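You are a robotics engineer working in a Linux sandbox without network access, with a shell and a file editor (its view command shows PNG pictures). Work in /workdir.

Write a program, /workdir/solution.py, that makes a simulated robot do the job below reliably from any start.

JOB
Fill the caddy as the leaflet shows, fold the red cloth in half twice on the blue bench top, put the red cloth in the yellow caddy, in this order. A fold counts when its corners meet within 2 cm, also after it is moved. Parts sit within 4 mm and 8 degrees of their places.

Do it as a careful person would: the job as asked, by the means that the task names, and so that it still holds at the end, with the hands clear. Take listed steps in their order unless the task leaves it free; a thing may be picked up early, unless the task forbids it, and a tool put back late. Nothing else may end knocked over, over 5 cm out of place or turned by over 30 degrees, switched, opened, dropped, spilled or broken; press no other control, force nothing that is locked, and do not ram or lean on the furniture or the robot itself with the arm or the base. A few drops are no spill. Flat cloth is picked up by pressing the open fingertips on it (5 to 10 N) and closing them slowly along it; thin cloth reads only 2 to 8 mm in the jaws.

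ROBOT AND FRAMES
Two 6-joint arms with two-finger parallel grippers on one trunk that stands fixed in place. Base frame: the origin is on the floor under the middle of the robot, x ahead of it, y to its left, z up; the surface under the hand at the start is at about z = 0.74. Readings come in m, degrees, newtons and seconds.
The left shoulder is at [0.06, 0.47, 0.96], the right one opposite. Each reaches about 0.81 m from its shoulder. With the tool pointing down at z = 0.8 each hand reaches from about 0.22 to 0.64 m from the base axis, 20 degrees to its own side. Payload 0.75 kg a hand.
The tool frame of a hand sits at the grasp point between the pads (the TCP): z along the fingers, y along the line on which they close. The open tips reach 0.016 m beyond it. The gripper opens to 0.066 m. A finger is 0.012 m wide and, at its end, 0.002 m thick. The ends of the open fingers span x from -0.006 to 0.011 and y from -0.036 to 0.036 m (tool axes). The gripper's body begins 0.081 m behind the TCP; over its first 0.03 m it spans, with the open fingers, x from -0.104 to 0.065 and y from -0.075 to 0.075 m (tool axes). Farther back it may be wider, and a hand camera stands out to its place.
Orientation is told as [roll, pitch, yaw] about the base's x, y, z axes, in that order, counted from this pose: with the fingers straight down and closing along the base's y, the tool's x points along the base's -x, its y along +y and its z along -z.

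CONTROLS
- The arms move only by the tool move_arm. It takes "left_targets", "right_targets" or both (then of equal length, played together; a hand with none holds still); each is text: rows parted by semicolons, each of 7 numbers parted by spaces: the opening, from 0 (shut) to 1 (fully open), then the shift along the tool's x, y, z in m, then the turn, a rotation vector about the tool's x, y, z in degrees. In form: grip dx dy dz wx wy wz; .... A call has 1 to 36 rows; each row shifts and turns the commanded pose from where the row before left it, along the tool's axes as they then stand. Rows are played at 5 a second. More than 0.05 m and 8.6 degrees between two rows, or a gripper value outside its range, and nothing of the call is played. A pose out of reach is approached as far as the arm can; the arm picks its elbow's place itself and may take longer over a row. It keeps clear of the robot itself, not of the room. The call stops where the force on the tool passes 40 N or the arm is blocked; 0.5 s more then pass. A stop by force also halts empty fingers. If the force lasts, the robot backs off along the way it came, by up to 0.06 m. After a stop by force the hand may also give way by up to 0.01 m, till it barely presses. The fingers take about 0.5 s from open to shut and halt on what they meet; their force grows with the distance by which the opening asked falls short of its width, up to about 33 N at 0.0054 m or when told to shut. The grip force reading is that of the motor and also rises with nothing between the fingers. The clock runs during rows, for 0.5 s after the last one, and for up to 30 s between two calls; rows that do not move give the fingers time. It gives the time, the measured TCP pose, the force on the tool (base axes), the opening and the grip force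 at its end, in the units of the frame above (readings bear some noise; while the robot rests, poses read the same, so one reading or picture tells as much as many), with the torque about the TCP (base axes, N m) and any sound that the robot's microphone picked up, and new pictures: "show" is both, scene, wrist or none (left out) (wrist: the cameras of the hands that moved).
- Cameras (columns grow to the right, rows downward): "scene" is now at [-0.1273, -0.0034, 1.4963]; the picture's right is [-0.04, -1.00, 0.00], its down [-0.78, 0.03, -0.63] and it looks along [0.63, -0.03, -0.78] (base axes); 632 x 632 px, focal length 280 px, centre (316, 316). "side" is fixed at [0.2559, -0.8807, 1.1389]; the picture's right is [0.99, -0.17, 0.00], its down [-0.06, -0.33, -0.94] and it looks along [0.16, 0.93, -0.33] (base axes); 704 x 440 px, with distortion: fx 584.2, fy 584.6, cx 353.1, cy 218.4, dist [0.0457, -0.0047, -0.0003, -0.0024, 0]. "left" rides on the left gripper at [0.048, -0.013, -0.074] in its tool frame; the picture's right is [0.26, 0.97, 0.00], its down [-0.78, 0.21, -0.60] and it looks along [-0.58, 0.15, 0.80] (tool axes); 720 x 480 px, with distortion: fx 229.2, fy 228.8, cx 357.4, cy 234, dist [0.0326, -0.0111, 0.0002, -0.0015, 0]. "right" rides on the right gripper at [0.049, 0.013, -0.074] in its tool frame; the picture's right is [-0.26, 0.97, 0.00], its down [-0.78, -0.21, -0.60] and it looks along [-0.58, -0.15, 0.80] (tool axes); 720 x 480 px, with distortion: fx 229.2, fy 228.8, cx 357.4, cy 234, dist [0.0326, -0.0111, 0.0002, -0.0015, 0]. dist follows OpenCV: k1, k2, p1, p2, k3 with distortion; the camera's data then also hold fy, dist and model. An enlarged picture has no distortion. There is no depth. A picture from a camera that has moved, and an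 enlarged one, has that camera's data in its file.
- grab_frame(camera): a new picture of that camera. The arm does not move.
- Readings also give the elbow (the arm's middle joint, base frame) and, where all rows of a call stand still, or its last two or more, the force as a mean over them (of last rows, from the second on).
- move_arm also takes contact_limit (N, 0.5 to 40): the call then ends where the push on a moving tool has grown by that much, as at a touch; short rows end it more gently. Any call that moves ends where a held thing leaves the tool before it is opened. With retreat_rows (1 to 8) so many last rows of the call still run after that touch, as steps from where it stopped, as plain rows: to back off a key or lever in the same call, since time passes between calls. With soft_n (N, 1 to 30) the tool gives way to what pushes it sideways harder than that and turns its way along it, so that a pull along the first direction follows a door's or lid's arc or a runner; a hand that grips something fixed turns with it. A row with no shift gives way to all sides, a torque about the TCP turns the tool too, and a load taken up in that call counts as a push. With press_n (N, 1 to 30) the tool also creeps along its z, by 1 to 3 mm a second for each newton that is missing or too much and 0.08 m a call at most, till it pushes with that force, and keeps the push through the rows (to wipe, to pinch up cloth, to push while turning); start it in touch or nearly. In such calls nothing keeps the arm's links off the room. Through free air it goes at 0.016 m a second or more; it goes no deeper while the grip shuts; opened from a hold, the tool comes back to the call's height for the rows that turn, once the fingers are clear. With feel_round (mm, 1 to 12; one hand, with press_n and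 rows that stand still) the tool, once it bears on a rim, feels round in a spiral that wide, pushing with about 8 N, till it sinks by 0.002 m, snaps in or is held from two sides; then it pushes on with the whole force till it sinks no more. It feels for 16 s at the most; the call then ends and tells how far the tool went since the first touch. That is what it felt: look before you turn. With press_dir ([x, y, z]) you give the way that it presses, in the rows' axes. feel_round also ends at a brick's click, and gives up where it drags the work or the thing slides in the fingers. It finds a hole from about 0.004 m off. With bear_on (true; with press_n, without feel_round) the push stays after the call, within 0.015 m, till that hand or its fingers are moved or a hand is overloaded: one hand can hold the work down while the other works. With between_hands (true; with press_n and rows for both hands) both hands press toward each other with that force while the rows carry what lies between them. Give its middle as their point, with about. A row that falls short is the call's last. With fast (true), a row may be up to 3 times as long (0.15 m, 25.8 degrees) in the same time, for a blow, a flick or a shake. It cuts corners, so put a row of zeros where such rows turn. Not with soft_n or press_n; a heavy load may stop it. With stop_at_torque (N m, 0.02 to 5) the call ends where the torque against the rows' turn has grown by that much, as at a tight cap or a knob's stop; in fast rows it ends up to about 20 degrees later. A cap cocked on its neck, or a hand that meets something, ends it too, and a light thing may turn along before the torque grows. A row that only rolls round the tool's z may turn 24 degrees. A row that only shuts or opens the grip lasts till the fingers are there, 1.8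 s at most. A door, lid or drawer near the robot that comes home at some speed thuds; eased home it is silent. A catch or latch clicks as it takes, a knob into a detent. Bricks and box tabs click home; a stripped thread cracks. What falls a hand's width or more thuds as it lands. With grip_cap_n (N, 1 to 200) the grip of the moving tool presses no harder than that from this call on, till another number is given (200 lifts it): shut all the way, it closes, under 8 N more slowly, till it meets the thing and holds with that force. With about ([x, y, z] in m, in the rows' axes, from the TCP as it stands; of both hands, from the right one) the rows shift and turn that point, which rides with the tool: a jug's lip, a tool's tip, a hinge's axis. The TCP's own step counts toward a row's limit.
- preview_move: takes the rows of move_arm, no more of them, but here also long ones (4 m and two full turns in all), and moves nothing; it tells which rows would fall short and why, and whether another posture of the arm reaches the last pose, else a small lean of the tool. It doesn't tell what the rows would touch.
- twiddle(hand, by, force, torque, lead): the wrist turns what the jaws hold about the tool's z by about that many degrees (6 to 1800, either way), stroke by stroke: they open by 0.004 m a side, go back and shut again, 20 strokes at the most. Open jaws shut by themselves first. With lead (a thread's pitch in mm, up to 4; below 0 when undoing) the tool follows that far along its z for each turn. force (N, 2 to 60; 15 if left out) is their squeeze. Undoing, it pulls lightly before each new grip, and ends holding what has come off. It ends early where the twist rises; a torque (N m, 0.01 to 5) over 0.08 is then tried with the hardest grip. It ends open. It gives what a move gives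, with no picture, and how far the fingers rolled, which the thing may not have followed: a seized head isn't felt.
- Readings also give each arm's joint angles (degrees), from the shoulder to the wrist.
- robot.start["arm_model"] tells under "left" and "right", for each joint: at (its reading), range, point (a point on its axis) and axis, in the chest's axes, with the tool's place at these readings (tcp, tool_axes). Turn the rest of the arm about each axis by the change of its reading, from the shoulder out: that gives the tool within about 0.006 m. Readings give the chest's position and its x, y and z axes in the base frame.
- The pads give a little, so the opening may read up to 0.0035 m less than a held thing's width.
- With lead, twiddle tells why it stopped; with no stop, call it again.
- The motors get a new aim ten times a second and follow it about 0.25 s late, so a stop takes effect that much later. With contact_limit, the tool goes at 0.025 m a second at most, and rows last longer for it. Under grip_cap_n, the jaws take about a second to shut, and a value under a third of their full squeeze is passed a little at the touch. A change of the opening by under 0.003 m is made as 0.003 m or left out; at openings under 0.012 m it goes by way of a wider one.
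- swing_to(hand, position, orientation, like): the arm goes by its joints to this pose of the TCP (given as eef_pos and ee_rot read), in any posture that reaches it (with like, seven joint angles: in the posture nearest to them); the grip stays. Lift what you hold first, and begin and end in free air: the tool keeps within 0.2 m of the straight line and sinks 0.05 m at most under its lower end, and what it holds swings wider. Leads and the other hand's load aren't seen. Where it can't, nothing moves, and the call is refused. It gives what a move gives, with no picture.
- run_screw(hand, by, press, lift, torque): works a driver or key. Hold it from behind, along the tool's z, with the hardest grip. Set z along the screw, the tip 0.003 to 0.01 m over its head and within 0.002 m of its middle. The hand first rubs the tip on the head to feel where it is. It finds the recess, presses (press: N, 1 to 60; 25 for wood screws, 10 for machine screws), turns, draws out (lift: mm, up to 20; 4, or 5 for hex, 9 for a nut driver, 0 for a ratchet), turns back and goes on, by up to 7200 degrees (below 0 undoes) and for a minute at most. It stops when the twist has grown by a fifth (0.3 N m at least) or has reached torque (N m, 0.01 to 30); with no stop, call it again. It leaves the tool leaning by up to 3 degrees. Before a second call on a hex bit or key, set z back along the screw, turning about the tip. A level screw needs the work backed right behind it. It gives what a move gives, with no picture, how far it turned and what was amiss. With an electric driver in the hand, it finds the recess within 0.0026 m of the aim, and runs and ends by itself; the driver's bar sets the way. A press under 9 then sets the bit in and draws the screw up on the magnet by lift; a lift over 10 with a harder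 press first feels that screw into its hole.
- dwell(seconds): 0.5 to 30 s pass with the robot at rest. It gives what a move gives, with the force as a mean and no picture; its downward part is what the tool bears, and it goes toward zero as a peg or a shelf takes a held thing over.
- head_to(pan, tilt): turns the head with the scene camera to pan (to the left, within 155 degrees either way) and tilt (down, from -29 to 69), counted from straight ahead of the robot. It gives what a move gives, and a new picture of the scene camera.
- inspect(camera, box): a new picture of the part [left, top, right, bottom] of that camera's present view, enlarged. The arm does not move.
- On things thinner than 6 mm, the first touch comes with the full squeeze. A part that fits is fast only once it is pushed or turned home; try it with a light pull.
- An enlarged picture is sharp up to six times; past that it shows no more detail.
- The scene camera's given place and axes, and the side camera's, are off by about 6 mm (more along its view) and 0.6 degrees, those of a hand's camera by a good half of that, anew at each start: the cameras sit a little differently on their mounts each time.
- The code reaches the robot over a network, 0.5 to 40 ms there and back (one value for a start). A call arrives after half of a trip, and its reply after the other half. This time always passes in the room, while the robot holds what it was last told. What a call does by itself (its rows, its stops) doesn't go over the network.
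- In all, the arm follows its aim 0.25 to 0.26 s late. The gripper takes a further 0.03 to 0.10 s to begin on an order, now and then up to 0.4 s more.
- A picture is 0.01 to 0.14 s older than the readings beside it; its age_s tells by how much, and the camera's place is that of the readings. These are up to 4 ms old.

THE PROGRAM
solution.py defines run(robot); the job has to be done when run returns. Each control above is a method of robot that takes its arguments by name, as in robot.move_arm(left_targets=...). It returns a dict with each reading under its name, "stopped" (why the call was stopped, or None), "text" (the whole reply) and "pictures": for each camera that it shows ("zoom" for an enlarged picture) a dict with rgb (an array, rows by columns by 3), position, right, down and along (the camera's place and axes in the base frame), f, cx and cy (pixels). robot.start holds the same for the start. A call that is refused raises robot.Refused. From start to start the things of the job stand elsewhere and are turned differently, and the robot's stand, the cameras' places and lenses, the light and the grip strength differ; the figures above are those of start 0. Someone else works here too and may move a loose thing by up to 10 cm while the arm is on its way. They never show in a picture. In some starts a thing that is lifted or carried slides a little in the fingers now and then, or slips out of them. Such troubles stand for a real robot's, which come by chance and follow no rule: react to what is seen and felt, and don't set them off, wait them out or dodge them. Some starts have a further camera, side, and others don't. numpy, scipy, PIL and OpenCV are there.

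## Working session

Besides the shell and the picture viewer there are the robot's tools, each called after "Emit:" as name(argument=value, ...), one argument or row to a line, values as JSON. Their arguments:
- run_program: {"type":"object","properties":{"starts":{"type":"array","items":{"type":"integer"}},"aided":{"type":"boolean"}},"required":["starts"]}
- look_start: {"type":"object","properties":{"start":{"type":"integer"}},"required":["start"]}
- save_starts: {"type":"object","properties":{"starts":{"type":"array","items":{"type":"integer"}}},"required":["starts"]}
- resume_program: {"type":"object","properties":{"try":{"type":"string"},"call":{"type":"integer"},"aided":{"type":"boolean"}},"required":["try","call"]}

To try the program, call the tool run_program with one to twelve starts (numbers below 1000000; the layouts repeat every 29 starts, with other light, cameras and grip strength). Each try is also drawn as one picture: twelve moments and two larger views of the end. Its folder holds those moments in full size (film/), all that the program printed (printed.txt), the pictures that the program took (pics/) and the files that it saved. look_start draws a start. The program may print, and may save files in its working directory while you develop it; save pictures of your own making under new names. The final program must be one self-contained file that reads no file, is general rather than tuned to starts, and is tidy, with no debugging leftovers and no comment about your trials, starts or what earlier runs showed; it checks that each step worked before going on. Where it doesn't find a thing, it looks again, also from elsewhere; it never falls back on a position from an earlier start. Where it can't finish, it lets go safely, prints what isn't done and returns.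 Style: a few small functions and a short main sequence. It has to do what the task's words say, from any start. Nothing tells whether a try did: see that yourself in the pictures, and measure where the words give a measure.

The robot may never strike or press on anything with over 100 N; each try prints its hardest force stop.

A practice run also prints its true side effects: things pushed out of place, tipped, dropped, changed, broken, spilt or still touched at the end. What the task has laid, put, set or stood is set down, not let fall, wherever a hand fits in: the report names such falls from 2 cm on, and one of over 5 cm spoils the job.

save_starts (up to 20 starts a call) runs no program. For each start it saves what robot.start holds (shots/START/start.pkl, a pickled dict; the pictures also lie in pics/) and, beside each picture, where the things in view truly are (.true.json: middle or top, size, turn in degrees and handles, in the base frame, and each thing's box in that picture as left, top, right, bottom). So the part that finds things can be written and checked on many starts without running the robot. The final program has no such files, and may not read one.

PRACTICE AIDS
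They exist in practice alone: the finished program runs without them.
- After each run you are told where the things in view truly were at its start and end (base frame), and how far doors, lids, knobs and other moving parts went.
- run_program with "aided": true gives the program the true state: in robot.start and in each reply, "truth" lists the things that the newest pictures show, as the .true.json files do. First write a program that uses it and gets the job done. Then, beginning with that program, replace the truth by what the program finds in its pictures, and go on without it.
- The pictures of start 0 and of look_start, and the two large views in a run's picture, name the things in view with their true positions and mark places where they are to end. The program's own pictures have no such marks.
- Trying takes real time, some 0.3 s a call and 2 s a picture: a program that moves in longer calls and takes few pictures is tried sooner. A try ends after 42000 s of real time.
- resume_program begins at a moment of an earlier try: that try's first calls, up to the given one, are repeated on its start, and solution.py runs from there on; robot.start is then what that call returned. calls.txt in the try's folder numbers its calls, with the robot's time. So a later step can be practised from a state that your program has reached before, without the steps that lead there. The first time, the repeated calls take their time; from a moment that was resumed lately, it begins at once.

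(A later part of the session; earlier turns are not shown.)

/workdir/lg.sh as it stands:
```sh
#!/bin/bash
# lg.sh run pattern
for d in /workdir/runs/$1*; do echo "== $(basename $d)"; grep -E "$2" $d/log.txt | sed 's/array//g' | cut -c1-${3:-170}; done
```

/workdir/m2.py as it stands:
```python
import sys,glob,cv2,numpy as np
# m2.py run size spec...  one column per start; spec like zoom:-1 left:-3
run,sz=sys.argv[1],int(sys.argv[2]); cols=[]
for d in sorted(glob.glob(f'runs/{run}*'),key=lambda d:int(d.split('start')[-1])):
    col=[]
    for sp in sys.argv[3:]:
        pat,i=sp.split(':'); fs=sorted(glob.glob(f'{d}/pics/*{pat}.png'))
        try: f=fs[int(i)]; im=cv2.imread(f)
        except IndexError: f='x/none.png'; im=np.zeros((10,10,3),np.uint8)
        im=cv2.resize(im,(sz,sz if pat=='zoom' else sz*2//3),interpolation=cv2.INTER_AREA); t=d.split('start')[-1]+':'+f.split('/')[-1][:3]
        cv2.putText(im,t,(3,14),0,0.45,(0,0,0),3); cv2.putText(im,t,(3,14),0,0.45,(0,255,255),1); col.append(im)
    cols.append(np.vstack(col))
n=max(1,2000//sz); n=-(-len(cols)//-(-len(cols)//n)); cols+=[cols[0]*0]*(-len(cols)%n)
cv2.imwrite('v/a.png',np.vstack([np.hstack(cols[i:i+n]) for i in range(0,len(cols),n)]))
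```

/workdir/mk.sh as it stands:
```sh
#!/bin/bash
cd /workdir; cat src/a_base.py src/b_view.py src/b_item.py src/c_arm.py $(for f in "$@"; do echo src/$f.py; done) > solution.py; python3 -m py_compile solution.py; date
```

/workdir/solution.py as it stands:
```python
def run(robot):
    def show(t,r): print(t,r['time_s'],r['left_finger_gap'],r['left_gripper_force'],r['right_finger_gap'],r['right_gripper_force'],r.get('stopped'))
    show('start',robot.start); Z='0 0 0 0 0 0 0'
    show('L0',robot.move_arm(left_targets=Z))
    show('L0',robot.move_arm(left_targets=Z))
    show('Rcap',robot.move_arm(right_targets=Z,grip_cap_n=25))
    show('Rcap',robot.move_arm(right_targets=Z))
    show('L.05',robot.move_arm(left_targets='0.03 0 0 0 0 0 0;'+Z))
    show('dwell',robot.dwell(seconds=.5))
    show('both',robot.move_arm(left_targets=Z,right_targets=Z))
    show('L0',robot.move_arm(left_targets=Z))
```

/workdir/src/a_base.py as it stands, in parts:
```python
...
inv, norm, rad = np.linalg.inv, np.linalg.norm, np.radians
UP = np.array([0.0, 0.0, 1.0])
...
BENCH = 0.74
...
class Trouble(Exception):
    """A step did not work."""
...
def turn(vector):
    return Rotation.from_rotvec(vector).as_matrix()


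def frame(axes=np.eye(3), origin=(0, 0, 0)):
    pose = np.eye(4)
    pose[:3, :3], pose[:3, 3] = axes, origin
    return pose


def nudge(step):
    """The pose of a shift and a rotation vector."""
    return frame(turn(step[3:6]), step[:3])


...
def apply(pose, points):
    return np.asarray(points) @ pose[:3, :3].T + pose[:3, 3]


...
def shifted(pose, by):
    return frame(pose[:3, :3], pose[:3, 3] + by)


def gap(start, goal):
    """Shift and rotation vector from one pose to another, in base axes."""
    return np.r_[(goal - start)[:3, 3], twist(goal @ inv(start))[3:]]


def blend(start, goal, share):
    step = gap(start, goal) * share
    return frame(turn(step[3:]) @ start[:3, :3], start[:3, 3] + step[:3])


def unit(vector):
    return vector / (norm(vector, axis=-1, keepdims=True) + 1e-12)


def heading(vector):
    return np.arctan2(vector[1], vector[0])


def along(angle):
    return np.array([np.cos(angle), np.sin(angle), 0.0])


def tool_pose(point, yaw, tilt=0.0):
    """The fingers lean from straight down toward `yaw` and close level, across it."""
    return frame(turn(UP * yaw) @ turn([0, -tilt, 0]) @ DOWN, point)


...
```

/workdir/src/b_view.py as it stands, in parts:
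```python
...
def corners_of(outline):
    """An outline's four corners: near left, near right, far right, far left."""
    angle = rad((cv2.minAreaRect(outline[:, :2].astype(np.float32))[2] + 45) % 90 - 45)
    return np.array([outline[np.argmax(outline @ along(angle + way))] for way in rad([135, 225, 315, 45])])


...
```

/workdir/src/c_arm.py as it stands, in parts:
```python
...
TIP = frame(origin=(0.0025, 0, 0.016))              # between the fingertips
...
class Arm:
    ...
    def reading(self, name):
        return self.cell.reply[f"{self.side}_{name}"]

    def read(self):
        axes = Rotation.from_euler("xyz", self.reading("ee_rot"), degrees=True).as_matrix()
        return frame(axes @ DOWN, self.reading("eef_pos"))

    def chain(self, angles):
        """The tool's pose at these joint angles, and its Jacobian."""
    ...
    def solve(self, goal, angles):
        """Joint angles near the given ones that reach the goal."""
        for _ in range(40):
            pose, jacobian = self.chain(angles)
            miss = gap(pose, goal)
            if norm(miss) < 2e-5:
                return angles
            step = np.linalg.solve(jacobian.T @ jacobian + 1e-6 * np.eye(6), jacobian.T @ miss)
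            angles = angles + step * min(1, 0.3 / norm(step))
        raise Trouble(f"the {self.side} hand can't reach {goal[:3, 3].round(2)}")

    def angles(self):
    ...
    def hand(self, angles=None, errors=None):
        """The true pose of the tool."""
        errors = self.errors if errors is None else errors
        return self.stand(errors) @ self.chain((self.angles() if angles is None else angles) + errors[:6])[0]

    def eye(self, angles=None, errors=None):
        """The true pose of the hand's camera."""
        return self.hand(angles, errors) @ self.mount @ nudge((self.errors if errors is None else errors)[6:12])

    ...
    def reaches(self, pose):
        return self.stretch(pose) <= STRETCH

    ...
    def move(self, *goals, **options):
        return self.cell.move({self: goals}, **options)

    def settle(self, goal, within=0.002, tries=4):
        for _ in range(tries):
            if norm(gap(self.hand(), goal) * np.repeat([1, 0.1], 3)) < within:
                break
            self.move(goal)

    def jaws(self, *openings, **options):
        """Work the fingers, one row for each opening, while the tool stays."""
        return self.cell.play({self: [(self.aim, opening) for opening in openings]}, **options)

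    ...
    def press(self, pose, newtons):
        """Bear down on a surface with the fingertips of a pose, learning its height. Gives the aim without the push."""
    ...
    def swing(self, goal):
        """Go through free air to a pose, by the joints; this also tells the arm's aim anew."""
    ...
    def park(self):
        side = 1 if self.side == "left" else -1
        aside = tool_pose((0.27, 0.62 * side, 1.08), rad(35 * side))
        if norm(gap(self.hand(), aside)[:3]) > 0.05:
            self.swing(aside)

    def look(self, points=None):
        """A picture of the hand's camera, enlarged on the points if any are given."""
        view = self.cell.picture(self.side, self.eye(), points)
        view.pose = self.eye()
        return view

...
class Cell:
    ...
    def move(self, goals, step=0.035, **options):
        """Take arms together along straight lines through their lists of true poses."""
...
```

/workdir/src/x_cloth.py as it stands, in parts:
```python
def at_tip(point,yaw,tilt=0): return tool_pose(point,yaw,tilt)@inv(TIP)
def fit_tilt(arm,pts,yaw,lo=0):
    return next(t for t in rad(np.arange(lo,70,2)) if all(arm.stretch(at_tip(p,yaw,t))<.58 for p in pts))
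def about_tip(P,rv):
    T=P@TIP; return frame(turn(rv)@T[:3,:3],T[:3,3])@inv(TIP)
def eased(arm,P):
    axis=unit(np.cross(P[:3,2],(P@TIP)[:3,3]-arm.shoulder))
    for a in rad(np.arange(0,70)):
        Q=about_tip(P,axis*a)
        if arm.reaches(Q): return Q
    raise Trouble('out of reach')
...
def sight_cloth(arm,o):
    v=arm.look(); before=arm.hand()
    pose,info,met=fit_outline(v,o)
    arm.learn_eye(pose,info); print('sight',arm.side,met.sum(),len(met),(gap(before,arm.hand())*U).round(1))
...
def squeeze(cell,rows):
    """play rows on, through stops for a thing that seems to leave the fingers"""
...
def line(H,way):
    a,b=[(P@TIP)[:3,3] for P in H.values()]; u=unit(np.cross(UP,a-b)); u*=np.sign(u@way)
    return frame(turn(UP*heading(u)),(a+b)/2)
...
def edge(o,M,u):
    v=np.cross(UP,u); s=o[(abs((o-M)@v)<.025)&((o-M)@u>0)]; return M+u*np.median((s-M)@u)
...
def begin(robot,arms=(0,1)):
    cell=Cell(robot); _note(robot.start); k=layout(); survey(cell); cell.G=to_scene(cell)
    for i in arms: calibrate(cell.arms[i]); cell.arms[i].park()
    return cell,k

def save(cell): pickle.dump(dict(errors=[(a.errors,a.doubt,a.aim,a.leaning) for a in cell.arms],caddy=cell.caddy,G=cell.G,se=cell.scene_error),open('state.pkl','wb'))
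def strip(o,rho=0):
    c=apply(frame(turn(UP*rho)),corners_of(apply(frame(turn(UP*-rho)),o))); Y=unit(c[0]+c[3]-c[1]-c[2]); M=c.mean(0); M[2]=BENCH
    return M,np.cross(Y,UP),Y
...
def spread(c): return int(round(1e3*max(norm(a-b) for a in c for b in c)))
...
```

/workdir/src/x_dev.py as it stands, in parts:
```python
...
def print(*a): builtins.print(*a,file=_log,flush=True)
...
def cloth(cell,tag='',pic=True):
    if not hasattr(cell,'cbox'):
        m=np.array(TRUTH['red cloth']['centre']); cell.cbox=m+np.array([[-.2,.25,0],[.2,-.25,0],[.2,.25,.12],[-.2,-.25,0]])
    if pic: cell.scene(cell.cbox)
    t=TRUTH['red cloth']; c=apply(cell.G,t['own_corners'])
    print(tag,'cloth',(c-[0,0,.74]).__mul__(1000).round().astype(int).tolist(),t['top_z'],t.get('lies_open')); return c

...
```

View /workdir/v/a.png

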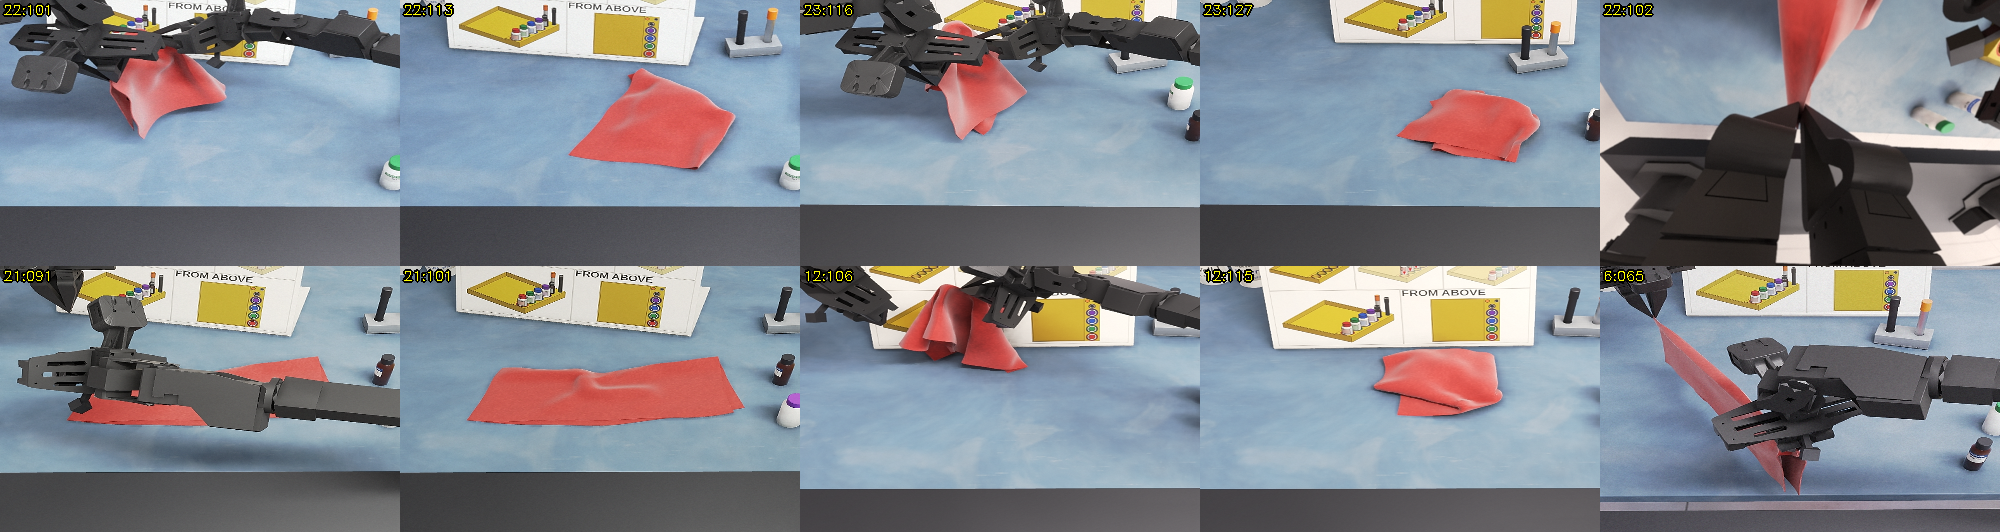

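```bash
cd /workdir; python3 - <<'E'
import re
s=open('src/c_arm.py').read()
s=s.replace('''        """Joint angles near the given ones that reach the goal."""
        for _ in range(40):
            pose, jacobian = self.chain(angles)
            miss = gap(pose, goal)
            if norm(miss) < 2e-5:
                return angles
            step = np.linalg.solve(jacobian.T @ jacobian + 1e-6 * np.eye(6), jacobian.T @ miss)
            angles = angles + step * min(1, 0.3 / norm(step))
        raise Trouble(f"the {self.side} hand can't reach {goal[:3, 3].round(2)}")
''','''        """Joint angles near the given ones that reach the goal, or come within a centimetre of it."""
        for damping in np.repeat([1e-6, 1e-3], 30):
            pose, jacobian = self.chain(angles)
            miss = gap(pose, goal)
            if norm(miss) < 2e-5:
                return angles
            step = np.linalg.solve(jacobian.T @ jacobian + damping * np.eye(6), jacobian.T @ miss)
            angles = angles + step * min(1, 0.3 / norm(step))
        if norm(miss) > 0.01:
            raise Trouble(f"the {self.side} hand can't reach {goal[:3, 3].round(2)}")
        return angles
''')
open('src/c_arm.py','w').write(s)
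E
cat > src/w_cloth.py <<'E'
def tip_pose(point, yaw, tilt=0.0, roll=0.0):
    return frame(turn(along(yaw) * roll) @ tool_pose(point, yaw, tilt)[:3, :3], point) @ inv(TIP)
def tip(arm): return (arm.hand() @ TIP)[:3, 3]
def own(cell): return apply(cell.G, TRUTH['red cloth']['own_corners'])
def rel(cell,tag):
    c=own(cell); print(tag,'rel',((c-c[0])*1e3).round().astype(int).tolist(),'SPREAD',spread(c),'open',TRUTH['red cloth']['lies_open'])
def hover(arm,P,o):
    arm.swing(eased(arm,shifted(P,UP*.13))); arm.jaws(1)
    if o is not None: sight_cloth(arm,o)
def nip(cell,H,op,n=8,drift=np.zeros(3)):
    light={}
    for a,P in H.items():
        a.jaws(op); light[a]=a.press(P,n); say(a,'press',P)
    ops=np.linspace(op,.18,int((op-.18)/.06)+1)[1:]
    squeeze(cell,{a:[(shifted(a.aim,drift*(1-x/op)-UP*.0002*(i%2)),x) for i,x in enumerate(ops)] for a in H})
    print('half',[(a.reading('finger_gap'),a.reading('gripper_force')) for a in H])
    squeeze(cell,{a:[(shifted(light[a],drift*.8),.18),(shifted(light[a],drift+UP*.0005),.18),(shifted(light[a],drift+UP*.0005),0)] for a in H})
    for i in range(3):
        if all(a.reading('gripper_force')>14 for a in H): break
        squeeze(cell,{a:[(a.aim,.03),(a.aim,0)] for a in H})
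    for a,P in H.items(): print('NIP',a.side[0],i,a.reading('finger_gap'),a.reading('gripper_force'),(gap(shifted(P,drift),a.hand())*U).round(1))
    if min(a.reading('finger_gap') for a in H)<.0012: raise Trouble('no cloth')
def hang_and_lay(cell,H,way,goal,depth,pull,tag,roll=15,comb=.04,low=.008,extra=.03,opn=.45):
    F=line(H,way)
    rel={a:shifted(inv(F)@P,np.array([0,1,0])*np.sign((inv(F)@P@TIP)[1,3])*pull/2) for a,P in H.items()}
    hang=depth-.023; drag=hang+extra
    def at(G,x,z,roll=0,s=1): return {a:eased(a,G@nudge([x,0,z,0,rad(roll),0])@blend(inv(F)@H[a],rel[a],s)) for a in H}
    def go(*ps): cell.move({a:[p[a] for p in ps] for a in H},step=.02)
    top=goal@frame(origin=(-drag,0,0))
    go(at(F,0,.02,0,.3)); cloth(cell,tag+'low')
    go(at(F,0,depth/2),at(blend(F,top,.1),0,depth),*[at(blend(F,top,s),0,depth+.02) for s in (.25,.5,.75,1)])
    cloth(cell,tag+'up'); print('gaps',[a.reading('finger_gap') for a in H])
    go(*[at(goal,-drag*(1-s),h,roll*s) for s,h in ((0,hang+.005),(.25,hang-.02),(.45,hang*.68),(.65,hang*.44),(.85,hang*.2),(1,low))])
    squeeze(cell,{a:[(a.aim,.25),(a.aim,opn)] for a in H})
    go(at(goal,comb,low+.004,roll),at(goal,comb+.005,.04,roll),at(goal,comb,.13,roll))
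    for a in H: a.park()
    o=see(cell,tag+'done'); return o
def first(cell,mid,rho,op=.7,inset=.019,n=8,off=0,way=1,pull=.02,**k):
    L,R=cell.arms; o=see(cell); c=corners_of(o); c[:,2]=BENCH+.001
    X=unit(c[3]+c[2]-c[0]-c[1]); hx=heading(X)
    A=(c[1]+c[2])/2; B=(c[0]+c[3])/2; Y=unit(B-A); M=(A+B)/2-X*off; A=edge(o,M,-Y)+Y*inset; B=edge(o,M,Y)-Y*inset
    H={L:at_tip(B,hx-np.pi/2,fit_tilt(L,[B],hx-np.pi/2,6)),R:at_tip(A,hx+np.pi/2,fit_tilt(R,[A],hx+np.pi/2,6))}
    for a in H: hover(a,H[a],o)
    nip(cell,H,op,n)
    r=rho+np.pi*(way<0)
    o=hang_and_lay(cell,H,X*way,frame(turn(UP*r),np.r_[mid,BENCH+.001]+along(r)*.052),.15,pull,tag='1',**k)
    c=own(cell); X=along(rho); Y=np.cross(UP,X)
    print('FOLD1 dx',round((c[3]-c[0])@X*1e3),round((c[2]-c[1])@X*1e3),'dy',round((c[3]-c[0])@Y*1e3),round((c[2]-c[1])@Y*1e3),'top',TRUTH['red cloth']['top_z'],TRUTH['red cloth']['lies_open'])
    return o
def sail(cell,o,rho,apex=(.075,.075,.106),ylean=0,op=.6,inL=.022,tiltR=40,yawR=45,along_luff=.026,deep=.02,top=.17,drag=.08,tail=.024,rollL=25):
    L,R=cell.arms; M,X,Y=strip(o,rho); hx=heading(X)
    c=apply(frame(turn(UP*rho)),corners_of(apply(frame(turn(UP*-rho)),o))); c[:,2]=BENCH
    E=edge(o,c[2]-X*inL+Y*.03,-Y); E[2]=BENCH; half=op*.033; g=E+Y*(half-.006)+UP*.001
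    t=next(t for t in rad(np.arange(0,45,2)) if L.reaches(tip_pose(g,hx,t)))
    P=tip_pose(g+UP*.008*np.sin(t),hx,t,rad(-1)); hover(L,P,o); nip(cell,{L:P},op,8,Y*half); a=g+Y*half
    hoverR=tip_pose(c[1]+UP*.06-X*.02-Y*.06,hx+rad(yawR),rad(tiltR))
    A=c[1]+X*apex[0]+Y*apex[1]+UP*apex[2]
    def lp(p,s,lean=30): return eased(L,about_tip(tip_pose(p,hx+rad(45)*s,t*(1-s)),np.cross(UP,along(rad(80)))*rad(lean)*s))
    L.move(lp(a+UP*.02,.1),step=.02)
    L.move(lp(a+(A-a)*[.25,.3,.6],.5),lp(A,1),step=.02); cloth(cell,'sail')
    R.swing(shifted(hoverR,UP*.06)); R.jaws(1); sight_cloth(R,o) if 0 else None; R.move(hoverR); R.look(); cloth(cell,'sail2',False)
    k=own(cell)[[1,2]].mean(0); u=unit(tip(L)-k); fwd=along(hx+rad(yawR)); w=unit(fwd-u*(fwd@u)); G=k+u*along_luff+w*deep; print('luff',u,'G',G); G[2]=max(G[2],BENCH+.009)
    Q=tip_pose(G,hx+rad(yawR),rad(tiltR)); R.jaws(.8); R.move(Q@frame(origin=(0,0,-.04)),Q,step=.015); R.settle(Q); say(R,'at',Q); R.look()
    squeeze(cell,{R:[(R.aim,.5),(R.aim,.25),(R.aim,0),(R.aim,0)]}); say(R,'shut'); R.look(); cloth(cell,'gripped')
    d=norm(tip(L)-tip(R)); print('span',d)
    b=c[1]+X*along_luff+Y*(.15-drag)+UP*top
    def pair(p,rl=0): return eased(L,tip_pose(p+X*.112,hx,0,rad(rl))),eased(R,about_tip(tip_pose(p,hx,0),np.cross(UP,along(rad(-110)))*rad(30)))
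    def go(*ps): cell.move({L:[p[0] for p in ps],R:[p[1] for p in ps]},step=.02)
    PL,PR=pair(b,-30); HL,HR=L.hand(),R.hand(); path=[]
    for s in (.15,.4,.7,1):
        l,r=blend(HL@TIP,PL@TIP,s),blend(HR@TIP,PR@TIP,s); v=l[:3,3]-r[:3,3]; l[:3,3]=r[:3,3]+unit(v)*(d+(.112-d)*s); path.append((eased(L,l@inv(TIP)),eased(R,r@inv(TIP))))
    go(*path); o2=see(cell,'top'); R.look(); L.look()
    t4=own(cell); print('corner-tip',((t4[[1,2]]-tip(R))*1e3).round().tolist()); low=t4[[0,3]].mean(0)
    v=t4[[1,2]].mean(0)-tip(R); e=low-X*(v@X)-Y*tail; e[2]=BENCH; D=e-tip(R); D[2]=0
    go(*[pair(e-D*(1-s)+UP*h,-30) for s,h in ((.3,top*.92),(.55,top*.7),(.8,top*.38),(.95,.025),(1,.014))]); PL,PR=pair(e+UP*.014,-30); R.settle(PR); say(R,'down',PR); say(L,'down',PL); cloth(cell,'down'); R.look(); L.look()
    side=PR[:3,1]*np.sign(PR[:3,1]@Y)
    squeeze(cell,{R:[(shifted(R.aim,side*x*.033),x) for x in (.25,.5,.75)]}); PR=shifted(PR,side*.75*.033); R.look()
    squeeze(cell,{L:[(L.aim,.25),(L.aim,.45)]})
    go((eased(L,shifted(PL,Y*.045+UP*.01)),eased(R,shifted(PR,UP*.025))),(eased(L,shifted(PL,Y*.06+UP*.12)),eased(R,shifted(PR,UP*.11-Y*.05))))
    for arm in cell.arms: arm.park()
    o=see(cell,'2done'); rel(cell,'2'); return o
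E
cat > src/e22.py <<'E'
@guarded
def run(robot):
    cell,k=begin(robot); L,R=cell.arms; rho=0
    kw={12:dict(),16:dict(apex=(.075,.075,.125)),22:dict(apex=(.06,.06,.135)),21:dict(apex=(.09,.05,.11)),23:dict(apex=(.04,.04,.16),yawR=60),28:dict(apex=(.075,.095,.14))}[k]; print(kw)
    o=first(cell,(.41,.19),rho); save(cell)
    o=sail(cell,o,rho,**kw)
E
./mk.sh x_dev x_cloth w_cloth e22
```

```text
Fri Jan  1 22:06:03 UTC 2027
```

Emit:
run_program(
  starts=[12,16,21,22,23,28],
  aided=true,
)

```text
start 12: the program ran to its end; ended at 139 s after 84 calls; force stops 0; side effects: tap cloth is still touched; picture: runs/036_start12/film.png
truly, at the start (base frame, m): red capped bottle middle [0.269, -0.446, 0.782], turned -63.0 degrees; green capped bottle middle [0.274, -0.356, 0.782], turned -107.0 degrees; blue capped bottle middle [0.263, -0.554, 0.782], turned -49.0 degrees; purple capped bottle middle [0.42, -0.227, 0.782], turned 9.0 degrees; small spirit bottle middle [0.35, -0.222, 0.785], turned 122.0 degrees; thermometer case middle [0.643, -0.229, 0.807], turned -94.0 degrees; black labelling marker middle [0.646, -0.181, 0.807], turned -94.0 degrees; red cloth middle [0.415, 0.072, 0.741], its own corners [[0.259, 0.269, 0.741], [0.263, -0.113, 0.742], [0.562, -0.119, 0.741], [0.558, 0.263, 0.741]], 100% lying open; blue bench top top [0.56, -0.095, 0.74], turned -90.0 degrees; yellow caddy top [0.467, -0.477, 0.745], turned 75.0 degrees; yellow caddy middle [0.474, -0.45, 0.757], turned 75.0 degrees; leaflet middle [0.682, 0.089, 0.873], turned -89.0 degrees; pen stand middle [0.645, -0.205, 0.755], turned -94.0 degrees
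truly, at the end (base frame, m): red capped bottle middle [0.269, -0.446, 0.782], turned -63.0 degrees; green capped bottle middle [0.274, -0.356, 0.782], turned -107.0 degrees; blue capped bottle middle [0.263, -0.554, 0.782], turned -49.0 degrees; purple capped bottle middle [0.42, -0.227, 0.782], turned 9.0 degrees; small spirit bottle middle [0.35, -0.222, 0.785], turned 122.0 degrees; thermometer case middle [0.643, -0.229, 0.807], turned -94.0 degrees; black labelling marker middle [0.646, -0.181, 0.807], turned -94.0 degrees; red cloth middle [0.403, 0.16, 0.803], its own corners [[0.33, 0.319, 0.743], [0.409, 0.146, 0.889], [0.332, 0.02, 0.911], [0.337, 0.309, 0.741]], 36% lying open; blue bench top top [0.56, -0.095, 0.74], turned -90.0 degrees; yellow caddy top [0.467, -0.477, 0.745], turned 75.0 degrees; leaflet middle [0.682, 0.089, 0.873], turned -89.0 degrees; pen stand middle [0.645, -0.205, 0.755], turned -94.0 degrees

start 16: the program ran to its end; ended at 127 s after 88 calls; force stops 0; side effects: tap cloth is still touched; picture: runs/036_start16/film.png
truly, at the start (base frame, m): red capped bottle middle [0.245, -0.377, 0.782], turned -179.0 degrees; green capped bottle middle [0.29, -0.186, 0.782], turned -55.0 degrees; blue capped bottle middle [0.268, -0.467, 0.782], turned 67.0 degrees; purple capped bottle middle [0.285, -0.256, 0.782], turned -70.0 degrees; small spirit bottle middle [0.296, -0.33, 0.785], turned 51.0 degrees; thermometer case middle [0.594, -0.124, 0.807], turned -88.0 degrees; black labelling marker middle [0.593, -0.076, 0.807], turned -88.0 degrees; red cloth middle [0.383, 0.118, 0.741], its own corners [[0.239, 0.324, 0.741], [0.221, -0.058, 0.742], [0.518, -0.081, 0.741], [0.537, 0.3, 0.741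]], 100% lying open; blue bench top top [0.56, 0.005, 0.74], turned -90.0 degrees; yellow caddy top [0.521, -0.32, 0.745], turned -121.0 degrees; yellow caddy middle [0.507, -0.344, 0.757], turned -121.0 degrees; pen stand middle [0.593, -0.1, 0.755], turned -88.0 degrees; leaflet middle [0.765, 0.106, 0.873], turned -94.0 degrees
truly, at the end (base frame, m): red capped bottle middle [0.245, -0.377, 0.782], turned -179.0 degrees; green capped bottle middle [0.29, -0.186, 0.782], turned -55.0 degrees; blue capped bottle middle [0.268, -0.467, 0.782], turned 67.0 degrees; purple capped bottle middle [0.285, -0.256, 0.782], turned -70.0 degrees; small spirit bottle middle [0.296, -0.33, 0.785], turned 51.0 degrees; thermometer case middle [0.594, -0.124, 0.807], turned -88.0 degrees; black labelling marker middle [0.593, -0.076, 0.807], turned -88.0 degrees; red cloth middle [0.408, 0.186, 0.795], its own corners [[0.344, 0.361, 0.743], [0.338, 0.088, 0.922], [0.342, 0.082, 0.923], [0.347, 0.35, 0.741]], 38% lying open; blue bench top top [0.56, 0.005, 0.74], turned -90.0 degrees; yellow caddy top [0.521, -0.32, 0.745], turned -121.0 degrees; pen stand middle [0.593, -0.1, 0.755], turned -88.0 degrees; leaflet middle [0.765, 0.106, 0.873], turned -94.0 degrees

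start 21: the program ran to its end; ended at 106 s after 85 calls; force stops 0; side effects: tap cloth is still touched; picture: runs/036_start21/film.png
truly, at the start (base frame, m): red capped bottle middle [0.276, -0.443, 0.782], turned 178.0 degrees; green capped bottle middle [0.284, -0.244, 0.782], turned 101.0 degrees; blue capped bottle middle [0.326, -0.587, 0.782], turned 141.0 degrees; purple capped bottle middle [0.334, -0.172, 0.782], turned 89.0 degrees; small spirit bottle middle [0.439, -0.173, 0.785], turned -179.0 degrees; thermometer case middle [0.614, -0.236, 0.807], turned -87.0 degrees; black labelling marker middle [0.612, -0.188, 0.807], turned -87.0 degrees; red cloth middle [0.377, 0.079, 0.741], its own corners [[0.209, 0.266, 0.741], [0.237, -0.115, 0.742], [0.536, -0.102, 0.741], [0.508, 0.278, 0.741]], 100% lying open; blue bench top top [0.56, -0.045, 0.74], turned -90.0 degrees; yellow caddy top [0.447, -0.434, 0.745], turned 91.0 degrees; yellow caddy middle [0.447, -0.406, 0.757], turned 91.0 degrees; pen stand middle [0.613, -0.212, 0.755], turned -87.0 degrees
truly, at the end (base frame, m): red capped bottle middle [0.276, -0.443, 0.782], turned 178.0 degrees; green capped bottle middle [0.284, -0.244, 0.782], turned 101.0 degrees; blue capped bottle middle [0.326, -0.587, 0.782], turned 141.0 degrees; purple capped bottle middle [0.334, -0.172, 0.782], turned 89.0 degrees; small spirit bottle middle [0.439, -0.173, 0.785], turned -179.0 degrees; thermometer case middle [0.614, -0.236, 0.807], turned -87.0 degrees; black labelling marker middle [0.612, -0.188, 0.807], turned -87.0 degrees; red cloth middle [0.417, 0.17, 0.798], its own corners [[0.316, 0.313, 0.744], [0.37, 0.085, 0.906], [0.415, 0.101, 0.808], [0.32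, 0.299, 0.741]], 34% lying open; blue bench top top [0.56, -0.045, 0.74], turned -90.0 degrees; yellow caddy top [0.447, -0.434, 0.745], turned 91.0 degrees; leaflet middle [0.719, 0.143, 0.873], turned -103.0 degrees; pen stand middle [0.613, -0.212, 0.755], turned -87.0 degrees

start 22: the program ran to its end; ended at 147 s after 99 calls; force stops 0; side effects: none; picture: runs/036_start22/film.png
truly, at the start (base frame, m): red capped bottle middle [0.297, -0.306, 0.782], turned -107.0 degrees; green capped bottle middle [0.274, -0.135, 0.782], turned -90.0 degrees; blue capped bottle middle [0.319, -0.209, 0.782], turned -173.0 degrees; purple capped bottle middle [0.34, -0.522, 0.782], turned 178.0 degrees; small spirit bottle middle [0.29, -0.4, 0.785], turned 161.0 degrees; thermometer case middle [0.663, -0.127, 0.807], turned -81.0 degrees; black labelling marker middle [0.655, -0.08, 0.807], turned -81.0 degrees; red cloth middle [0.388, 0.114, 0.741], its own corners [[0.209, 0.29, 0.741], [0.261, -0.089, 0.742], [0.558, -0.057, 0.741], [0.506, 0.321, 0.741]], 100% lying open; blue bench top top [0.56, 0.005, 0.74], turned -90.0 degrees; yellow caddy top [0.554, -0.321, 0.745], turned 172.0 degrees; yellow caddy middle [0.526, -0.317, 0.757], turned 172.0 degrees; pen stand middle [0.659, -0.104, 0.755], turned -81.0 degrees; leaflet middle [0.727, 0.201, 0.873], turned -99.0 degrees
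truly, at the end (base frame, m): red capped bottle middle [0.297, -0.306, 0.782], turned -107.0 degrees; green capped bottle middle [0.274, -0.135, 0.782], turned -90.0 degrees; blue capped bottle middle [0.319, -0.209, 0.782], turned -173.0 degrees; purple capped bottle middle [0.34, -0.522, 0.782], turned 178.0 degrees; small spirit bottle middle [0.29, -0.4, 0.785], turned 161.0 degrees; thermometer case middle [0.663, -0.127, 0.807], turned -81.0 degrees; black labelling marker middle [0.655, -0.08, 0.807], turned -81.0 degrees; red cloth middle [0.373, 0.181, 0.75], its own corners [[0.314, 0.284, 0.743], [0.386, 0.209, 0.743], [0.349, 0.184, 0.744], [0.321, 0.275, 0.741]], 32% lying open; blue bench top top [0.56, 0.005, 0.74], turned -90.0 degrees; yellow caddy top [0.554, -0.321, 0.745], turned 172.0 degrees

start 23: the program ran to its end; ended at 156 s after 107 calls; force stops 0; side effects: none; picture: runs/036_start23/film.png
truly, at the start (base frame, m): red capped bottle middle [0.268, -0.536, 0.782], turned 158.0 degrees; green capped bottle middle [0.476, -0.12, 0.782], turned 154.0 degrees; blue capped bottle middle [0.276, -0.342, 0.782], turned -62.0 degrees; purple capped bottle middle [0.237, -0.421, 0.782], turned -87.0 degrees; small spirit bottle middle [0.385, -0.136, 0.785], turned 146.0 degrees; thermometer case middle [0.615, -0.082, 0.807], turned -71.0 degrees; black labelling marker middle [0.599, -0.037, 0.807], turned -71.0 degrees; red cloth middle [0.385, 0.134, 0.741], its own corners [[0.227, 0.329, 0.741], [0.236, -0.053, 0.742], [0.534, -0.055, 0.741], [0.526, 0.327, 0.741]], 100% lying open; blue bench top top [0.56, 0.005, 0.74], turned -90.0 degrees; yellow caddy top [0.453, -0.36, 0.745], turned 12.0 degrees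; pen stand middle [0.607, -0.06, 0.755], turned -71.0 degrees; yellow caddy middle [0.48, -0.354, 0.757], turned 12.0 degrees; leaflet middle [0.773, 0.085, 0.873], turned -90.0 degrees
truly, at the end (base frame, m): red capped bottle middle [0.268, -0.536, 0.782], turned 158.0 degrees; green capped bottle middle [0.476, -0.12, 0.782], turned 154.0 degrees; blue capped bottle middle [0.276, -0.342, 0.782], turned -62.0 degrees; purple capped bottle middle [0.237, -0.421, 0.782], turned -87.0 degrees; small spirit bottle middle [0.385, -0.136, 0.785], turned 146.0 degrees; thermometer case middle [0.615, -0.082, 0.807], turned -71.0 degrees; black labelling marker middle [0.599, -0.037, 0.807], turned -71.0 degrees; red cloth middle [0.347, 0.203, 0.75], its own corners [[0.3, 0.286, 0.743], [0.264, 0.203, 0.748], [0.361, 0.125, 0.779], [0.312, 0.286, 0.741]], 32% lying open; blue bench top top [0.56, 0.005, 0.74], turned -90.0 degrees; yellow caddy top [0.453, -0.36, 0.745], turned 12.0 degrees

start 28: the program ran to its end; ended at 127 s after 92 calls; force stops 0; side effects: tap cloth is still touched; picture: runs/036_start28/film.png
truly, at the start (base frame, m): red capped bottle middle [0.336, -0.406, 0.782], turned -97.0 degrees; green capped bottle middle [0.446, -0.541, 0.782], turned -136.0 degrees; blue capped bottle middle [0.352, -0.308, 0.782], turned -153.0 degrees; purple capped bottle middle [0.453, -0.121, 0.782], turned -34.0 degrees; small spirit bottle middle [0.337, -0.247, 0.785], turned 89.0 degrees; thermometer case middle [0.589, -0.17, 0.807], turned -99.0 degrees; black labelling marker middle [0.596, -0.122, 0.807], turned -99.0 degrees; red cloth middle [0.419, 0.154, 0.741], its own corners [[0.247, 0.337, 0.741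], [0.284, -0.044, 0.742], [0.582, -0.024, 0.741], [0.545, 0.356, 0.741]], 100% lying open; blue bench top top [0.56, 0.005, 0.74], turned -90.0 degrees; yellow caddy top [0.593, -0.339, 0.745], turned -178.0 degrees; pen stand middle [0.593, -0.146, 0.755], turned -99.0 degrees; yellow caddy middle [0.565, -0.34, 0.757], turned -178.0 degrees; leaflet middle [0.758, 0.078, 0.873], turned -88.0 degrees
truly, at the end (base frame, m): red capped bottle middle [0.336, -0.406, 0.782], turned -97.0 degrees; green capped bottle middle [0.446, -0.541, 0.782], turned -136.0 degrees; blue capped bottle middle [0.352, -0.308, 0.782], turned -153.0 degrees; purple capped bottle middle [0.453, -0.121, 0.782], turned -34.0 degrees; small spirit bottle middle [0.337, -0.247, 0.785], turned 89.0 degrees; thermometer case middle [0.589, -0.17, 0.807], turned -99.0 degrees; black labelling marker middle [0.596, -0.122, 0.807], turned -99.0 degrees; red cloth middle [0.38, 0.147, 0.803], its own corners [[0.332, 0.316, 0.742], [0.4, 0.095, 0.857], [0.38, 0.093, 0.872], [0.333, 0.303, 0.741]], 32% lying open; blue bench top top [0.56, 0.005, 0.74], turned -90.0 degrees; yellow caddy top [0.593, -0.339, 0.745], turned -178.0 degrees; leaflet middle [0.758, 0.078, 0.873], turned -88.0 degrees; pen stand middle [0.593, -0.146, 0.755], turned -99.0 degrees
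```

```bash
cd /workdir; ./lg.sh 036 'FOLD1|NIP|half|STOP|Trouble|Refused|corner-tip|luff|span|sail2|SPREAD|^at|^shut' 200; python3 m2.py 036 330 zoom:11 right:-3 right:-2 zoom:12 zoom:13 zoom:-1
```

```text
== 036_start12
STOP 46.6 stopped in row 8 (right hand): the held thing left the tool; the commanded pose is now the measured one
half [(0.0118, 0.0), (0.0118, 0.0)]
NIP l 2 0.003 3.3 [ 1.6  0.2  1.1 -0.2 -0.3 -0.2]
NIP r 2 0.0026 23.9 [-2.5  2.1  1.   0.2 -0.4  0.3]
FOLD1 dx 6 7 dy -14 -7 top 0.758 0.53
half [(0.0122, 0.0)]
NIP l 2 0.0037 7.7 [-3.1 -1.2 -0.1 -0.2 -0.7 -0.4]
sail2 cloth [[334, 369, 3], [416, 35, 52], [387, -10, 18], [340, 357, 1]] 0.867 0.41
luff [0.201 0.657 0.727] G [0.421 0.037 0.782]
at r t 133.8 [0.417 0.031 0.796] [ 1.6  0.2 -0.  -0.2 -0.3 -0.3] F [-5.2, -10.2, 3.7] gap 0.0525 0.0
shut r t 135.7 [0.419 0.032 0.797]  F [-0.1, -1.0, 4.8] gap 0.0019 23.4
span 0.07440867506055542
corner-tip [[49.0, 81.0, -20.0], [-30.0, -45.0, 2.0]]
    raise Trouble('out of reach')
<run_path>.Trouble: out of reach
== 036_start16
STOP 54.6 stopped in row 8 (left hand): the held thing left the tool; the commanded pose is now the measured one
half [(0.0119, 0.5), (0.0101, 0.7)]
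NIP l 0 0.0021 28.0 [ 3.3 -2.2  1.5  0.2 -0.5  0.3]
NIP r 0 0.0024 27.5 [ 4.8  3.5  3.7  0.8 -0.7  0.3]
FOLD1 dx 2 8 dy -12 -7 top 0.756 0.53
half [(0.0136, 7.5)]
NIP l 2 0.0028 3.9 [ 1.4 -5.2  4.  -0.4 -0.4 -0. ]
sail2 cloth [[344, 385, 3], [339, 20, 72], [342, 14, 79], [347, 375, 1]] 0.89 0.41
luff [0.614 0.649 0.45 ] G [0.365 0.038 0.81 ]
at r t 122.5 [0.359 0.033 0.824] [ 0.2 -0.2  0.8 -0.5 -0.6  0.2] F [-5.2, -9.5, 3.2] gap 0.0528 0.1
shut r t 124.4 [0.36  0.034 0.825]  F [-5.6, -11.3, 3.3] gap 0.0024 27.5
span 0.0907589554029914
corner-tip [[-25.0, -5.0, 15.0], [-21.0, -11.0, 16.0]]
    raise Trouble('out of reach')
<run_path>.Trouble: out of reach
== 036_start21
half [(0.0122, 5.4), (0.0115, 1.6)]
NIP l 1 0.0019 33.1 [-0.5 -4.1  0.7 -0.5 -0.2 -0.1]
NIP r 1 0.0026 33.2 [-1.8  5.2  0.3  0.7 -0.1  0.1]
FOLD1 dx -1 10 dy -17 -8 top 0.759 0.52
STOP 87.0 stopped in row 7 (left hand): the held thing left the tool; the commanded pose is now the measured one
half [(0.0106, 0.0)]
NIP l 0 0.0019 32.8 [ 0.7 -6.   0.4 -0.5 -0.6 -0.1]
sail2 cloth [[330, 357, 3], [341, 57, 75], [363, -15, 46], [332, 345, 1]] 0.879 0.4
luff [0.765 0.402 0.503] G [0.374 0.046 0.799]
at r t 101.1 [0.368 0.039 0.813] [ 0.1 -0.6 -0.5 -0.2  0.1  0.1] F [-4.0, -10.6, 3.3] gap 0.0531 0.0
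shut r t 103.5 [0.367 0.039 0.812]  F [-4.4, -6.3, 3.0] gap 0.0022 33.2
span 0.07935166635549361
corner-tip [[10.0, 2.0, -4.0], [54.0, 17.0, -101.0]]
    raise Trouble('out of reach')
<run_path>.Trouble: out of reach
== 036_start22
half [(0.0112, 2.8), (0.0111, 1.5)]
NIP l 2 0.0024 9.5 [ 0.4 -0.6  0.6 -0.2  0.   0.2]
NIP r 2 0.003 5.3 [-0.9  6.6  0.5  0.7 -0.5  0.5]
FOLD1 dx 5 6 dy -11 -4 top 0.757 0.53
half [(0.0108, 0.4)]
NIP l 1 0.0027 30.0 [ 2.  -6.3  0.3 -0.9 -0.7 -0. ]
sail2 cloth [[347, 324, 2], [355, 106, 88], [331, 107, 117], [351, 313, 1]] 0.903 0.33
luff [ 0.694 -0.581  0.425] G [0.374 0.106 0.853]
at r t 122.1 [0.366 0.1   0.866] [-2.  -0.5 -0.4 -0.3  0.   0.5] F [1.2, 19.8, -2.7] gap 0.052 0.1
shut r t 123.8 [0.378 0.092 0.866]  F [4.7, 15.3, -5.1] gap 0.0 24.0
span 0.047635173598699065
corner-tip [[138.0, 28.0, -77.0], [84.0, 37.0, -91.0]]
2 rel [[0, 0, 0], [72, -75, 0], [35, -100, 1], [7, -9, -2]] SPREAD 106 open 0.32
== 036_start23
STOP 49.7 stopped in row 4 (left hand): the held thing left the tool; the commanded pose is now the measured one
half [(0.0112, 1.2), (0.0111, 1.3)]
NIP l 2 0.0026 23.0 [ 1.6 -0.7  1.1 -0.4 -0.4  0.6]
NIP r 2 0.0029 4.4 [-1.2  2.5  3.5  0.7 -0.1  0.3]
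FOLD1 dx 5 8 dy -14 -8 top 0.758 0.53
STOP 102.4 stopped in row 7 (left hand): the held thing left the tool; the commanded pose is now the measured one
half [(0.0117, 0.0)]
NIP l 2 0.0019 23.5 [-3.5 -0.9  1.7 -0.2  0.5 -0.2]
sail2 cloth [[328, 314, 3], [383, -6, 119], [324, -58, 35], [339, 312, 1]] 0.925 0.37
luff [0.213 0.664 0.717] G [ 0.369 -0.003  0.822]
at r t 135.5 [ 0.369 -0.019  0.833] [ 4.4 -8.6 -3.3 -1.5 -1.1 -1.3] F [1.5, 1.1, 4.8] gap 0.0529 0.1
shut r t 137.9 [ 0.368 -0.02   0.831]  F [-1.7, -3.9, 2.8] gap 0.0 17.5
span 0.10501327896883673
corner-tip [[175.0, -129.0, -136.0], [167.0, -174.0, -254.0]]
2 rel [[0, 0, 0], [-37, -83, 5], [60, -162, 36], [12, 0, -2]] SPREAD 176 open 0.32
== 036_start28
half [(0.0117, 4.4), (0.0112, 2.2)]
NIP l 2 0.0027 4.7 [-1.4 -0.5  0.3  0.2 -0.3 -0.2]
NIP r 2 0.0027 10.8 [-0.4  5.8 -0.1  0.9 -0.3  0.1]
FOLD1 dx 3 10 dy -13 -9 top 0.759 0.53
STOP 104.1 stopped in row 7 (left hand): the held thing left the tool; the commanded pose is now the measured one
half [(0.0121, 0.0)]
NIP l 0 0.0026 21.6 [ 1.7 -6.7  1.1 -0.6 -0.8 -0.5]
sail2 cloth [[348, 378, 2], [400, 129, 53], [330, 150, 112], [350, 365, 1]] 0.903 0.37
luff [ 0.539 -0.444  0.716] G [0.393 0.143 0.84 ]
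at r t 121.8 [0.386 0.139 0.858] [-0.9  2.4  4.   0.3 -0.4  0.4] F [-4.1, 3.4, 15.6] gap 0.053 1.3
shut r t 124.5 [0.386 0.139 0.857]  F [-7.9, -3.7, 14.7] gap 0.0036 19.3
span 0.0511744547420617
corner-tip [[31.0, 11.0, -33.0], [10.0, 10.0, -18.0]]
    raise Trouble('out of reach')
<run_path>.Trouble: out of reach
```

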